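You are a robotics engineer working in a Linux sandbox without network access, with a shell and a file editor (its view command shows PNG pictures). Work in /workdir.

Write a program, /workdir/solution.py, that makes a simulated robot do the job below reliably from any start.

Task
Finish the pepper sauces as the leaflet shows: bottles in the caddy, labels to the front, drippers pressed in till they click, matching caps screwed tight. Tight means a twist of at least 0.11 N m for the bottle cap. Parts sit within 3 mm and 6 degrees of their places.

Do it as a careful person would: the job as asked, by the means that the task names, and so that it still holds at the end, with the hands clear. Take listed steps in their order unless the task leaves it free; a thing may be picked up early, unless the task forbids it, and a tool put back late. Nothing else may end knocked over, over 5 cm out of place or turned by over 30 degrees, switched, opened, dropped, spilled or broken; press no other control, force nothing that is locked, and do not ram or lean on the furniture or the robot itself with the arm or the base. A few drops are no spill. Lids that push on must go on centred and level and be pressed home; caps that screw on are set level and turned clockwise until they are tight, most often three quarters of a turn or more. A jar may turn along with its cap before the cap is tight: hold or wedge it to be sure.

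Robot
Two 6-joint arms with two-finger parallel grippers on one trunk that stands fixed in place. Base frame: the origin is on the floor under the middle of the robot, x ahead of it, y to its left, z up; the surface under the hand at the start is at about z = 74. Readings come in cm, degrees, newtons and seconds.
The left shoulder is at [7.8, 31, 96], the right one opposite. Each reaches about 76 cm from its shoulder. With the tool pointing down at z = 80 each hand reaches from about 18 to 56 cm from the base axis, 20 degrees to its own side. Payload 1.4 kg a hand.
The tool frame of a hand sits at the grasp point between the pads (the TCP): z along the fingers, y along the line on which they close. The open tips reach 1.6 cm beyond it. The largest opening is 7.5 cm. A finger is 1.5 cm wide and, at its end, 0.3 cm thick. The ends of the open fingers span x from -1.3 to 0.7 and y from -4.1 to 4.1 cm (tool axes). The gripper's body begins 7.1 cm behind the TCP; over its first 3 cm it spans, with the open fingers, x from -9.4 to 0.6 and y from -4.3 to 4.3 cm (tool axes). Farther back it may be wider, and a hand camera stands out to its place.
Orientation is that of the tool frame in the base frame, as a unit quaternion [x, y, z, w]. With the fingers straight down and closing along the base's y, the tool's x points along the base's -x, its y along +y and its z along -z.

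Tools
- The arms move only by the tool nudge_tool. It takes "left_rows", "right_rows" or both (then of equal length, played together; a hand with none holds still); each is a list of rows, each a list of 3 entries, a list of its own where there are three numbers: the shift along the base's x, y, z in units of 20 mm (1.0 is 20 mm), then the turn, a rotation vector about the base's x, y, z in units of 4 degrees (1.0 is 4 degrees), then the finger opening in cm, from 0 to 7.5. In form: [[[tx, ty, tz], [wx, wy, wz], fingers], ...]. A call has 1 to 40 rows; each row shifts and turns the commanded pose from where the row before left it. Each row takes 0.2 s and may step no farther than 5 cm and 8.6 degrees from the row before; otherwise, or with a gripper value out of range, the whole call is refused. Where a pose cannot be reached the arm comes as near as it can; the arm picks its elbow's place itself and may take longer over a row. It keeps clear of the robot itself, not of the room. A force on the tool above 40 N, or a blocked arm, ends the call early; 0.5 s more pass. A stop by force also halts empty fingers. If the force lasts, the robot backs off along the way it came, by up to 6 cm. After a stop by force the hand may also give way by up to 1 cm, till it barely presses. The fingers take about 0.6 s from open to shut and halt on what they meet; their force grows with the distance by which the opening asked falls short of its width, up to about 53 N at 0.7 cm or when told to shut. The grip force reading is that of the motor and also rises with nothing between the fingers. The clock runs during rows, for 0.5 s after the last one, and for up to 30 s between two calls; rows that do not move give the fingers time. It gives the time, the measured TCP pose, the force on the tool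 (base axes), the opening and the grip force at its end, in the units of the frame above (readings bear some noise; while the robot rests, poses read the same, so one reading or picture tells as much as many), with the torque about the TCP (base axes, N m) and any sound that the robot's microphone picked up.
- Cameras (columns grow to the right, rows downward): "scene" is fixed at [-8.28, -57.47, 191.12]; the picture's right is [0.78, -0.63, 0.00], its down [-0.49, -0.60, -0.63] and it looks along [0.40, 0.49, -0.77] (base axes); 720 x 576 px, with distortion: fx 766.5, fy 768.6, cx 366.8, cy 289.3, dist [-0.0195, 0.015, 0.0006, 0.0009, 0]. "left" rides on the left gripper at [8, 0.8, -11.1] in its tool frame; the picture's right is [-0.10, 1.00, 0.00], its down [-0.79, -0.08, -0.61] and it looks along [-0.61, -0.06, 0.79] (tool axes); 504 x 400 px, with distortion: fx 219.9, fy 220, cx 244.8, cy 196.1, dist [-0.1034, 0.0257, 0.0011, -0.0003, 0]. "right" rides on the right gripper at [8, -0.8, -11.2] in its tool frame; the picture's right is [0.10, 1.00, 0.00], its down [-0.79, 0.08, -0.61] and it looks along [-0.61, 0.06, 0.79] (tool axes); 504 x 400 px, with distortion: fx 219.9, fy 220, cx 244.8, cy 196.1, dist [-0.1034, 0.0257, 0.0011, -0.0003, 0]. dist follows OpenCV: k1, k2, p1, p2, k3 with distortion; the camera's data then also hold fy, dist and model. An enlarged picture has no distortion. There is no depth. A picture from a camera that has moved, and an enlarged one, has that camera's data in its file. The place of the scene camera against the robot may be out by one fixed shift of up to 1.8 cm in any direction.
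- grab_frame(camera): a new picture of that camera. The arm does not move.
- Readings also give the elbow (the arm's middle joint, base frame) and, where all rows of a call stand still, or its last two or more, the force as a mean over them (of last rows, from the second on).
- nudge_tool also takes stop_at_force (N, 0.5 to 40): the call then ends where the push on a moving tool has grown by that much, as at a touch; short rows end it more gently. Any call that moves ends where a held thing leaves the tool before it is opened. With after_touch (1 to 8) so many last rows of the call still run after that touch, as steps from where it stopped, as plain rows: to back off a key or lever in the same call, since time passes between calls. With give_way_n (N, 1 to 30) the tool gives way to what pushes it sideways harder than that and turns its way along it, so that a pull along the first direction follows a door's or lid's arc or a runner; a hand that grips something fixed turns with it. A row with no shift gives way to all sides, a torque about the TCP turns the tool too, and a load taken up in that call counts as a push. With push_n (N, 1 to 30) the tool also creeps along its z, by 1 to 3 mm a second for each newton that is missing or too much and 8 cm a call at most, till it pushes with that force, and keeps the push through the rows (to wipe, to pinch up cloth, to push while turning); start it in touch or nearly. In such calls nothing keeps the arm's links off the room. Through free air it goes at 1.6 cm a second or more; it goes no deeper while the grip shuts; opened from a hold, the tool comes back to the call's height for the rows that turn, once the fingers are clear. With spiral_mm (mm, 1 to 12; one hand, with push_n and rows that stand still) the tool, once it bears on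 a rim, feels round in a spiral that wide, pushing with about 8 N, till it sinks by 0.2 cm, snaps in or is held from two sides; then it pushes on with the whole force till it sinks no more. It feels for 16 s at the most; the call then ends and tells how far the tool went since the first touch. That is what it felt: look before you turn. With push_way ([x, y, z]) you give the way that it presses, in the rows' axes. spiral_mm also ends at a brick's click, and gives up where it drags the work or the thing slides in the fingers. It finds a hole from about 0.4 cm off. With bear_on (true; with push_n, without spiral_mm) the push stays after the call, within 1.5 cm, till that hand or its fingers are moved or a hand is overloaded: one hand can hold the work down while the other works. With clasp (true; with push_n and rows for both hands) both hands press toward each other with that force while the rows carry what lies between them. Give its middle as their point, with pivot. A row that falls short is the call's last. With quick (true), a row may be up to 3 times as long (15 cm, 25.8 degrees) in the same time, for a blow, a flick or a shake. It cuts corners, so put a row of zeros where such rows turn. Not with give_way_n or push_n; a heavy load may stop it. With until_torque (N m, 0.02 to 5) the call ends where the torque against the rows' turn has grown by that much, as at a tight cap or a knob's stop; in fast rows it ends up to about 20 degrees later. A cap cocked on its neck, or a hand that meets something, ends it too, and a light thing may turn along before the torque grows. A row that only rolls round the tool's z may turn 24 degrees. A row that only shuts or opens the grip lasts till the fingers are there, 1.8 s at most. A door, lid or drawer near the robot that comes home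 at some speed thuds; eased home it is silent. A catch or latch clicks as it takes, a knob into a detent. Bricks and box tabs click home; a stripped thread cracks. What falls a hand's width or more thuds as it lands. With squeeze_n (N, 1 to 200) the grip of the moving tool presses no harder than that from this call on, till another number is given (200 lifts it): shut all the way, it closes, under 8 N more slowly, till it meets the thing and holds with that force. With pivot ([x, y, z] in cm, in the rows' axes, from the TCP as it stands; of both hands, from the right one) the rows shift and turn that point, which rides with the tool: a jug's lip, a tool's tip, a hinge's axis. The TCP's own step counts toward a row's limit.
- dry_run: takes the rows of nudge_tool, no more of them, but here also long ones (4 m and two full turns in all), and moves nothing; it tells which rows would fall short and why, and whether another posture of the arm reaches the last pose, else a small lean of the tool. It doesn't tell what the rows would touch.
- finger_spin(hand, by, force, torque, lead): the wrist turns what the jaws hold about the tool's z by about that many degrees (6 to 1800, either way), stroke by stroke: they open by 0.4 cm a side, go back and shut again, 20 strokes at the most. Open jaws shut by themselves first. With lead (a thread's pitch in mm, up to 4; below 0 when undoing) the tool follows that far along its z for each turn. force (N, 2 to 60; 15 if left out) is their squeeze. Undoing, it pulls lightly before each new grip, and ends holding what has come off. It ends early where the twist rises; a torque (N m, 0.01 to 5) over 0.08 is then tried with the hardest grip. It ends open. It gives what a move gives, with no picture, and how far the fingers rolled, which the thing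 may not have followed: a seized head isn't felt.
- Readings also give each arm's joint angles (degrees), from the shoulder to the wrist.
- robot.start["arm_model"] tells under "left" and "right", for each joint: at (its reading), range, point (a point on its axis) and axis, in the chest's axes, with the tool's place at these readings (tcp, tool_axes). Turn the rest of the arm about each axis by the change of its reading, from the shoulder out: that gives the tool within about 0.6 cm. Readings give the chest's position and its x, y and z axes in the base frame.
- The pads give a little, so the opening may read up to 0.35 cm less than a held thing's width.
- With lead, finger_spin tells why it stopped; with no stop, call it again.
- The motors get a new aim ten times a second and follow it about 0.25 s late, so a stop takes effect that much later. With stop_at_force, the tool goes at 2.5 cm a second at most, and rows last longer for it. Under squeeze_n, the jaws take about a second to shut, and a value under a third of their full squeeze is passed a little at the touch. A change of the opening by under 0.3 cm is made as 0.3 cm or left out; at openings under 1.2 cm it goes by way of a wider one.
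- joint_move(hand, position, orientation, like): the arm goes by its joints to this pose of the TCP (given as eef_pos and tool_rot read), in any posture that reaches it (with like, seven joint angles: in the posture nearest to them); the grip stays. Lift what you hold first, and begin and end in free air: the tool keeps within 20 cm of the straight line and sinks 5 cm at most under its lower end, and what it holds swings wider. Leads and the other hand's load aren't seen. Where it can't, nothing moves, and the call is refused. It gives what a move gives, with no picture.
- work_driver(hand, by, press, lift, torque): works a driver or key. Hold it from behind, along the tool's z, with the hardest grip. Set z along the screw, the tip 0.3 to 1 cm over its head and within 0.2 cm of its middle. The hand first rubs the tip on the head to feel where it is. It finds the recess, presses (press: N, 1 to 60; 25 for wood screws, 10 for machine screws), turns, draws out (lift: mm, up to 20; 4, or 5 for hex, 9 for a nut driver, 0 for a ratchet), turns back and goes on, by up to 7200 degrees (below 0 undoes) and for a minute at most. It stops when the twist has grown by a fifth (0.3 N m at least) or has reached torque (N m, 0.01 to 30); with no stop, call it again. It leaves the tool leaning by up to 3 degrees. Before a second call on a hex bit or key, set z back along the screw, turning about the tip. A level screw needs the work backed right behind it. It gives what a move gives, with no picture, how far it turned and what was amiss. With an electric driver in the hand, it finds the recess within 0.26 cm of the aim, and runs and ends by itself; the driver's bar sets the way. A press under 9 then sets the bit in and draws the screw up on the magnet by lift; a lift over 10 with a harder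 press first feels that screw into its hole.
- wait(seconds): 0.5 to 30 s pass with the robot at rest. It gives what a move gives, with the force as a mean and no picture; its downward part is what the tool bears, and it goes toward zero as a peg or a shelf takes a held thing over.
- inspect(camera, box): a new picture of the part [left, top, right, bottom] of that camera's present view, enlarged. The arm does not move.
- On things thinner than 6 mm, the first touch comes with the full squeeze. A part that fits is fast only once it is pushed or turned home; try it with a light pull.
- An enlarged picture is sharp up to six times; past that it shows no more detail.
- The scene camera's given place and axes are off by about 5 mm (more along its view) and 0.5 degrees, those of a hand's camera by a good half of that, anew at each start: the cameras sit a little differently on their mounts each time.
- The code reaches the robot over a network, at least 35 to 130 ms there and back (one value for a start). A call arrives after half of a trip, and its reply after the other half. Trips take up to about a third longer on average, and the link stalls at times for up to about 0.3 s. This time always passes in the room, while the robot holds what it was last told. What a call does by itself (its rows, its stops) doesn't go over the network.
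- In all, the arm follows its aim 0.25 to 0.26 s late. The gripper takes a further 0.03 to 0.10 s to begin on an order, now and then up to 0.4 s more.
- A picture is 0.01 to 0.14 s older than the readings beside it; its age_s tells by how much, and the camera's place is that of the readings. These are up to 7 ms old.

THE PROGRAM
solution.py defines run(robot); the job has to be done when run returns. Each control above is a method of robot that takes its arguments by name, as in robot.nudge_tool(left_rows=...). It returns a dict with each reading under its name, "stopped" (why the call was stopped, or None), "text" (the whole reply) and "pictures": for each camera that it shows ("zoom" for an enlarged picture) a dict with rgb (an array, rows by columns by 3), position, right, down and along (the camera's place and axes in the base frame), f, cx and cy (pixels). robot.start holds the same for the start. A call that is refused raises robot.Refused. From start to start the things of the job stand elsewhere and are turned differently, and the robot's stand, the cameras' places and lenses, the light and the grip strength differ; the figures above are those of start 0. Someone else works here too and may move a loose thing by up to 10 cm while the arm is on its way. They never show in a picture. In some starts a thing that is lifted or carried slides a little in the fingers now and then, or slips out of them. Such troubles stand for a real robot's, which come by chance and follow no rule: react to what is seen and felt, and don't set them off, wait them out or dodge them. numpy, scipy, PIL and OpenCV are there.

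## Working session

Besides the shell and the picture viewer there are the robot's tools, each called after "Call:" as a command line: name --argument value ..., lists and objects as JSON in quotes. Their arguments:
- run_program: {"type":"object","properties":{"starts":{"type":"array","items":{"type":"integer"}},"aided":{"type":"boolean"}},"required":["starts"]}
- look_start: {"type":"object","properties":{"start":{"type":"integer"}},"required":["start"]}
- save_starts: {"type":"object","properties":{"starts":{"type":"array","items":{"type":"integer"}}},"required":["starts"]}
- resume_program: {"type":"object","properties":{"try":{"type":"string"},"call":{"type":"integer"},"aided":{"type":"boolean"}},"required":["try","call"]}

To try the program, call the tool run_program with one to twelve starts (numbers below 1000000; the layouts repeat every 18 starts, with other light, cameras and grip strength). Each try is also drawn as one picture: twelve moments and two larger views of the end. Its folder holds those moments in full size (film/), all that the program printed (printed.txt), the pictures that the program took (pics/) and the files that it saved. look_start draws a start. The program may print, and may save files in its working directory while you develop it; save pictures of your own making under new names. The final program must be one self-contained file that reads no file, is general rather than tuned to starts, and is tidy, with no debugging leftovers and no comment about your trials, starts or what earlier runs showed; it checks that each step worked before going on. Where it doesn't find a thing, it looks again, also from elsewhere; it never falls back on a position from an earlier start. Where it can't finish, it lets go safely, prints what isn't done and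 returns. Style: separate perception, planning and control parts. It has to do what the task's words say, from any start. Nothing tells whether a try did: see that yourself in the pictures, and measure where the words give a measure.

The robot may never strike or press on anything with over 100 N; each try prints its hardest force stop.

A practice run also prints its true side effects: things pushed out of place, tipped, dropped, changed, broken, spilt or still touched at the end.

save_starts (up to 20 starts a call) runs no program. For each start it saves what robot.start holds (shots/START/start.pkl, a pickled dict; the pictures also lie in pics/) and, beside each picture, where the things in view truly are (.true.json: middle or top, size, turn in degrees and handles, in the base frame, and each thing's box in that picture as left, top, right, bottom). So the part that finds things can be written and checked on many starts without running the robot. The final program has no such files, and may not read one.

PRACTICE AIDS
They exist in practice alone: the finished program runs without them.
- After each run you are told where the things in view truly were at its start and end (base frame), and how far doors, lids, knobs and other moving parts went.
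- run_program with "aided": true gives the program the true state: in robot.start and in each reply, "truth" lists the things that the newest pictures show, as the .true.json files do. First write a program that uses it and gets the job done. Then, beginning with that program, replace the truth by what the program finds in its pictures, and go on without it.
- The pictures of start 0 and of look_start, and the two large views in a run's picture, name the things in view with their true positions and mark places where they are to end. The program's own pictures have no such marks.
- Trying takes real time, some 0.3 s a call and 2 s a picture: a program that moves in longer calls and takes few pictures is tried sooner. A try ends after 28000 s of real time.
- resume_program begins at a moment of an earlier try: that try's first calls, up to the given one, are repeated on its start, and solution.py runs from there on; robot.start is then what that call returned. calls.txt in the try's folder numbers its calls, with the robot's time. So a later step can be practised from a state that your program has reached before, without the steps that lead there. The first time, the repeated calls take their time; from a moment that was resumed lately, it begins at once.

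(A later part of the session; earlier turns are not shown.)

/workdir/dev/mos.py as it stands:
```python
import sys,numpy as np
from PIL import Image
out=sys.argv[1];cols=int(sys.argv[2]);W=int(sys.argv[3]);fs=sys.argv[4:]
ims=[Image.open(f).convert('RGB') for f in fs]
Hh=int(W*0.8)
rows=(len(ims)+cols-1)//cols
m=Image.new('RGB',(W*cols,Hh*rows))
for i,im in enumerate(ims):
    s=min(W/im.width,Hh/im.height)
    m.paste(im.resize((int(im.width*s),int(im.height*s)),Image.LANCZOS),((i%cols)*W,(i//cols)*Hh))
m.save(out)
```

```bash
cd /workdir/runs; for d in 036_*; do echo $d $(ls $d/w*.jpg 2>/dev/null | wc -l) $(ls $d/c*.jpg 2>/dev/null| wc -l); grep -h "FOUND\|DROPPED" $d/log.txt | cut -c1-100 | sed 's/^\[[0-9 ]*\]//' | tr '\n' ';'; echo; done; python3 ../dev/mos.py /tmp/m.png 6 260 036_start4/c*.jpg 036_start13/c*.jpg
```

```text
036_start10 3 0
 DROPPED dripper [25.2  9.4 85.8] h64 t3; DROPPED dripper [ 43.3 -27.   81.7] h5 t2; DROPPED red bottle [31.2 21.2 88.2] h-20 t40;
036_start13 6 10
 DROPPED dripper [ 46.9 -26.8  85.7] h4 t15; DROPPED dripper [25.6  9.  89.7] h63 t30; DROPPED dripper [ 25.8 -11.9  81.3] h42 t7; DROPPED green cap [ 47.  -32.9  86.9] h-4 t25; DROPPED yellow cap [ 40.7 -15.1  86.8] h23 t26; DROPPED red cap [ 46.7 -21.1  87.9] h12 t1; DROPPED red bottle [26.9 28.1 86.4] h3 t33; FOUND dripper [23.9, -13.6, 75.0]; FOUND bottle cap [53.9, -33.0, 75.7]; FOUND dripper [26.6, 11.5, 75.0]; FOUND bottle cap [18.4, -93.1, 1.5]; FOUND dripper [59.8, -25.9, 75.0]; FOUND bottle cap [55.0, -27.3, 75.7];
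036_start15 6 14
 DROPPED dripper [25.5  2.7 86.2] h-55 t34; DROPPED dripper [25.1 44.2 86.3] h37 t28; DROPPED dripper [46.8 20.4 83.8] h-13 t3; DROPPED green cap [ 40.6 -21.7  84.9] h13 t4; DROPPED yellow cap [46.5 29.1 84.5] h-1 t13; DROPPED red cap [ 43.6 -12.8  84.9] h24 t2; DROPPED green bottle [28.2 26.4 88.1] h-9 t40; FOUND pepper sauce bottle [20.9, 25.2, 76.0]; FOUND dripper [64.5, 16.0, 75.0]; FOUND bottle cap [27.3, -24.8, 75.5]; FOUND dripper [26.4, 44.9, 75.1]; FOUND bottle cap [50.0, 25.6, 75.5]; FOUND dripper [16.2, 13.9, 75.3]; FOUND bottle cap [39.3, -18.7, 75.7];
036_start24 6 12
 DROPPED dripper [22.1 -6.7 89.1] h55 t21; DROPPED dripper [ 46.2 -21.9  89.5] h12 t21; DROPPED green cap [ 46.3 -31.1  81.6] h-1 t11; DROPPED yellow cap [22.4 -0.9 88.6] h61 t15; DROPPED red cap [ 34.4 -15.8  85.3] h27 t4; FOUND dripper [21.6, -19.0, 76.0]; FOUND bottle cap [43.1, -31.2, 75.5]; FOUND dripper [51.1, -18.2, 75.0]; FOUND bottle cap [26.3, 7.0, 75.7]; FOUND dripper [23.6, -2.9, 75.0]; FOUND bottle cap [27.6, -17.7, 75.7];
036_start27 6 10
 DROPPED dripper [ 26.6 -12.   86.8] h41 t39; DROPPED dripper [ 32.9 -17.8  86.2] h24 t10; DROPPED dripper [ 45.  -39.   86.7] h-13 t9; DROPPED green cap [ 42.1 -45.1  83.6] h-23 t14; DROPPED yellow cap [26.9 -6.  87.8] h49 t7; DROPPED red cap [ 50.7 -29.6  87.4] h-0 t37; DROPPED red bottle [27.  11.9 88.4] h-41 t41; FOUND pepper sauce bottle [22.3, 4.4, 76.0]; FOUND dripper [38.6, -36.9, 75.0]; FOUND bottle cap [19.9, -77.5, 1.5]; FOUND dripper [-0.8, -59.3, 1.0]; FOUND bottle cap [30.8, -2.3, 75.5]; FOUND dripper [25.0, -15.3, 75.0]; FOUND bottle cap [60.9, -28.9, 75.9];
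036_start4 6 12
 DROPPED dripper [ 36.7 -14.6  85.6] h27 t25; DROPPED dripper [ 36.7 -23.6  85.3] h11 t1; DROPPED dripper [39.9 -8.7 81.9] h32 t24; DROPPED green cap [ 39.4 -29.6  89.6] h1 t37; DROPPED red cap [ 33.9 -20.5  82.3] h19 t23; DROPPED yellow bottle [24.5 24.6 96.1] h-4 t36; FOUND pepper sauce bottle [22.3, 15.6, 76.0]; FOUND dripper [32.4, -12.6, 75.0]; FOUND bottle cap [50.8, -30.0, 75.6]; FOUND dripper [47.0, -22.1, 75.0]; FOUND bottle cap [40.6, -24.4, 75.7]; FOUND dripper [27.7, -51.1, 1.0]; FOUND bottle cap [49.2, -15.5, 75.7];
```

View /tmp/m.png

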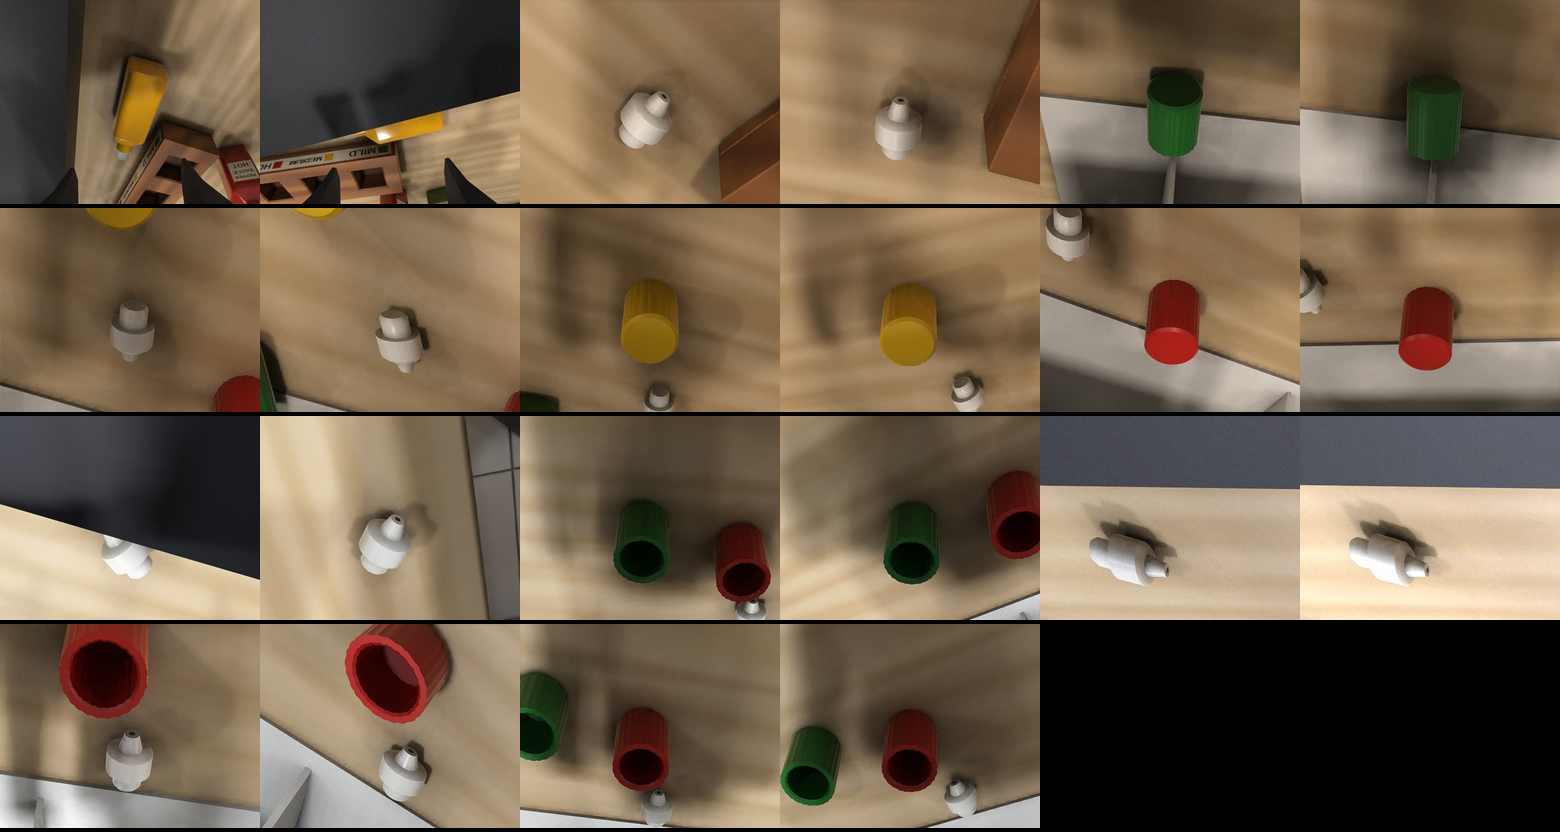

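```bash
cd /workdir/runs; python3 ../dev/mos.py /tmp/m.png 9 180 036_start15/c*.jpg 036_start24/c*.jpg 036_start27/c*.jpg; python3 ../dev/mos.py /tmp/m2.png 3 520 036_start15/w0[1246].jpg 036_start24/w0[45].jpg; ls 036_start15/c*.jpg 036_start24/c*.jpg 036_start27/c*.jpg 036_start4/c*.jpg 036_start13/c*.jpg | sed 's/036_start//;s/.jpg//' | tr '\n' ' '
```

```text
13/c07 13/c08 13/c09 13/c10 13/c11 13/c12 13/c13 13/c14 13/c15 13/c16 15/c07 15/c08 15/c09 15/c10 15/c11 15/c12 15/c13 15/c14 15/c15 15/c16 15/c17 15/c18 15/c19 15/c20 24/c07 24/c08 24/c09 24/c10 24/c11 24/c12 24/c13 24/c14 24/c15 24/c16 24/c17 24/c18 27/c07 27/c08 27/c09 27/c10 27/c11 27/c12 27/c13 27/c14 27/c15 27/c16 4/c07 4/c08 4/c09 4/c10 4/c11 4/c12 4/c13 4/c14 4/c15 4/c16 4/c17 4/c18 
```

View /tmp/m.png

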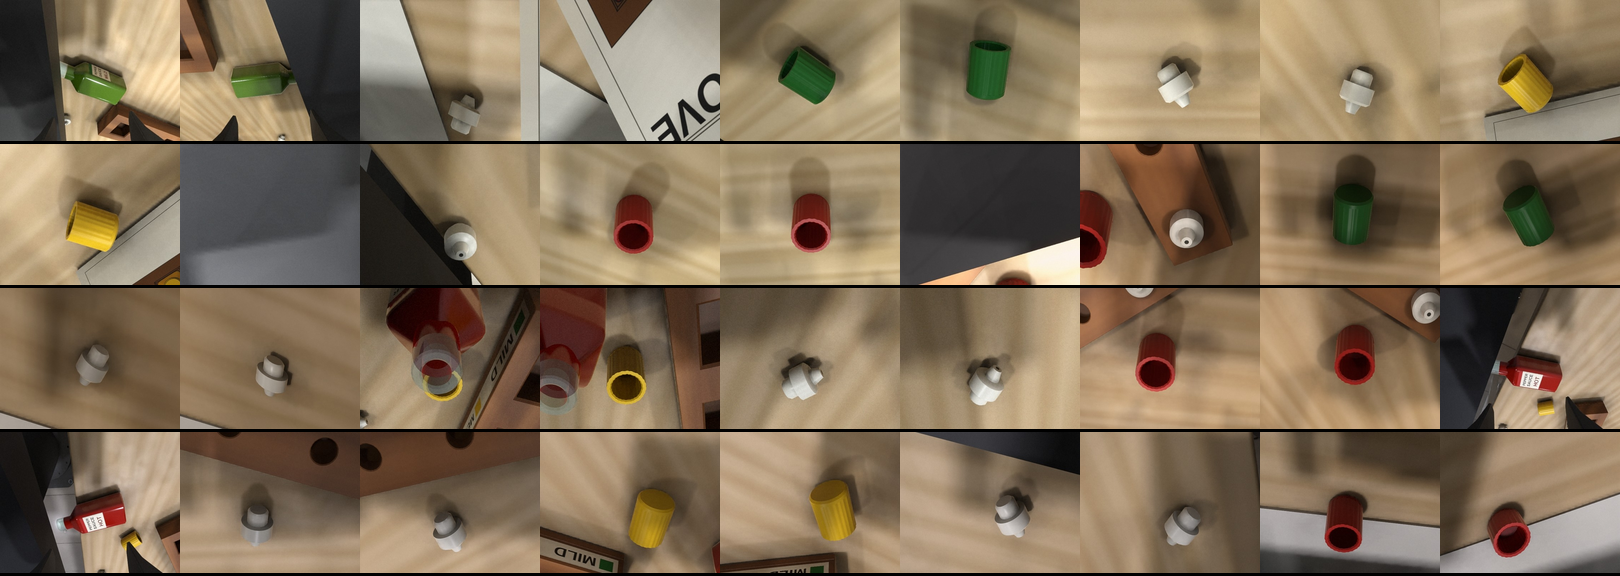

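View /tmp/m2.png

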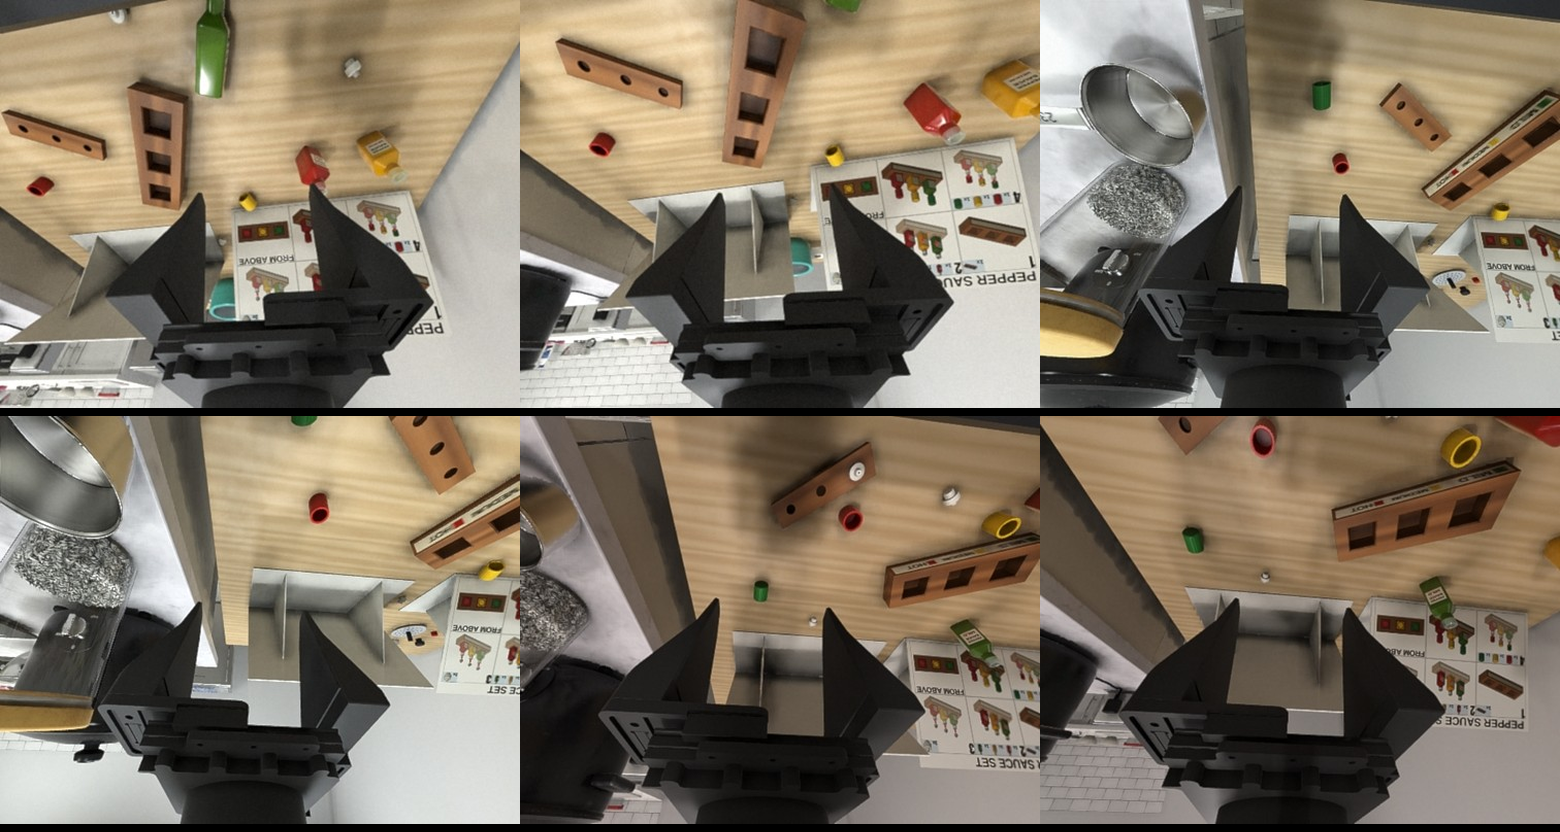

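```bash
cd /workdir/dev; cp -r src src_old9; grep -n "period\|\.shape is\|shape is " src/*.py | cut -c1-175
```

```text
src/a_geometry.py:72:def wrap(angle, period=360.0):
src/a_geometry.py:73:    return (angle + period / 2) % period - period / 2
src/a_geometry.py:254:    def __init__(self, name, shape, colour, period=0):
src/a_geometry.py:256:        self.period = period        # the turn after which its shape looks the same; 0 if it is round
src/a_geometry.py:257:        self.faces = np.zeros(360 // (period or 360))   # evidence for each side being the front
src/a_geometry.py:301:            return spun(order[-1] * self.period)
src/b_scene.py:41:    return min(mask[shown].mean() / (0.7 if thing.period else 0.9), 1) - mask[around].sum() / (around.sum() + 1)
src/b_scene.py:89:        bottles = self.riders(thing) if shape is CADDY else []
src/b_scene.py:92:        slack = np.array([shift, shift, shift, lean + 1.5, lean + 1.5, 6 if thing.period else 0.1])
src/b_scene.py:118:        for yaw in (0, -10, 10, -20, 20)[:5 if shape is BOTTLE else 1]:
src/b_scene.py:121:        if shape is CADDY and best.score > 0.4:
src/b_scene.py:149:        if not any(rider.shape is DRIPPER for rider in self.riders(thing)):
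src/b_scene.py:150:            shape = DRIPPER_HEAD if thing.shape is DRIPPER else thing.shape
src/b_scene.py:177:        frame = thing.pose @ spun(side * thing.period)
src/c_planning.py:122:            gaps = np.minimum(gaps, SPILL - tilt_of(tools @ load.local) if load.shape is BOTTLE else np.inf)
src/c_tasks.py:112:        return cost if thing.period else cost.min(1, keepdims=True)
src/c_tasks.py:121:        detour = np.inf if thing.shape is DRIPPER else self.detour_cost(thing, holder, seat)
src/c_tasks.py:134:        seats = seat @ spun(np.array([0] if thing.period else ROUND))
src/c_tasks.py:155:        for side in np.flatnonzero(thing.faces > -0.5) if thing.period and thing.front is None else ():
src/c_tasks.py:156:            away = yaw_of(frames) + side * thing.period - 90 - arm.kinematics.radial(place_of(frames))
src/e_looking.py:44:            return scene.examine(view, thing, frame, reach, yaws if thing.period and reach > 2 else (0,), arm.lean_doubt), view
src/e_looking.py:63:        if thing.shape is BOTTLE and not (stayed and abs(wrap(yaw_of(frame) - yaw_of(thing.pose))) < 25):
src/e_looking.py:69:        if thing.period and thing is not scene.rest:
src/e_looking.py:91:                    seed = seed @ spun(yaw_of(before) - thing.period / 2)
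src/e_looking.py:92:                if self.measure(arm, thing, [5 if thing.period < 180 else 8], seed, range(0, thing.period, 15)):
src/f_job.py:22:        arm.opening, faced = grip.opening, thing.shape is BOTTLE and thing.front is not None
src/f_job.py:30:            if thing.period or back > 2:
src/f_job.py:32:            if not thing.period and back < 3 and not self.close_up(arm, thing):
src/f_job.py:34:        arm.reach(thing.pose @ grasp, across=0.12, height=0.18, tries=4, free=thing.shape is not DRIPPER)
src/f_job.py:98:                if thing.period:
src/f_job.py:109:            if thing.shape is DRIPPER:
src/f_job.py:220:            if self.has_entered(thing, holder, seat) or (arm.snapped and thing.shape is DRIPPER):
src/f_job.py:233:            if thing.shape is not BOTTLE:
src/f_job.py:339:        if arm.load is not None and arm.load.shape is BOTTLE:     # it may be in a pocket
```

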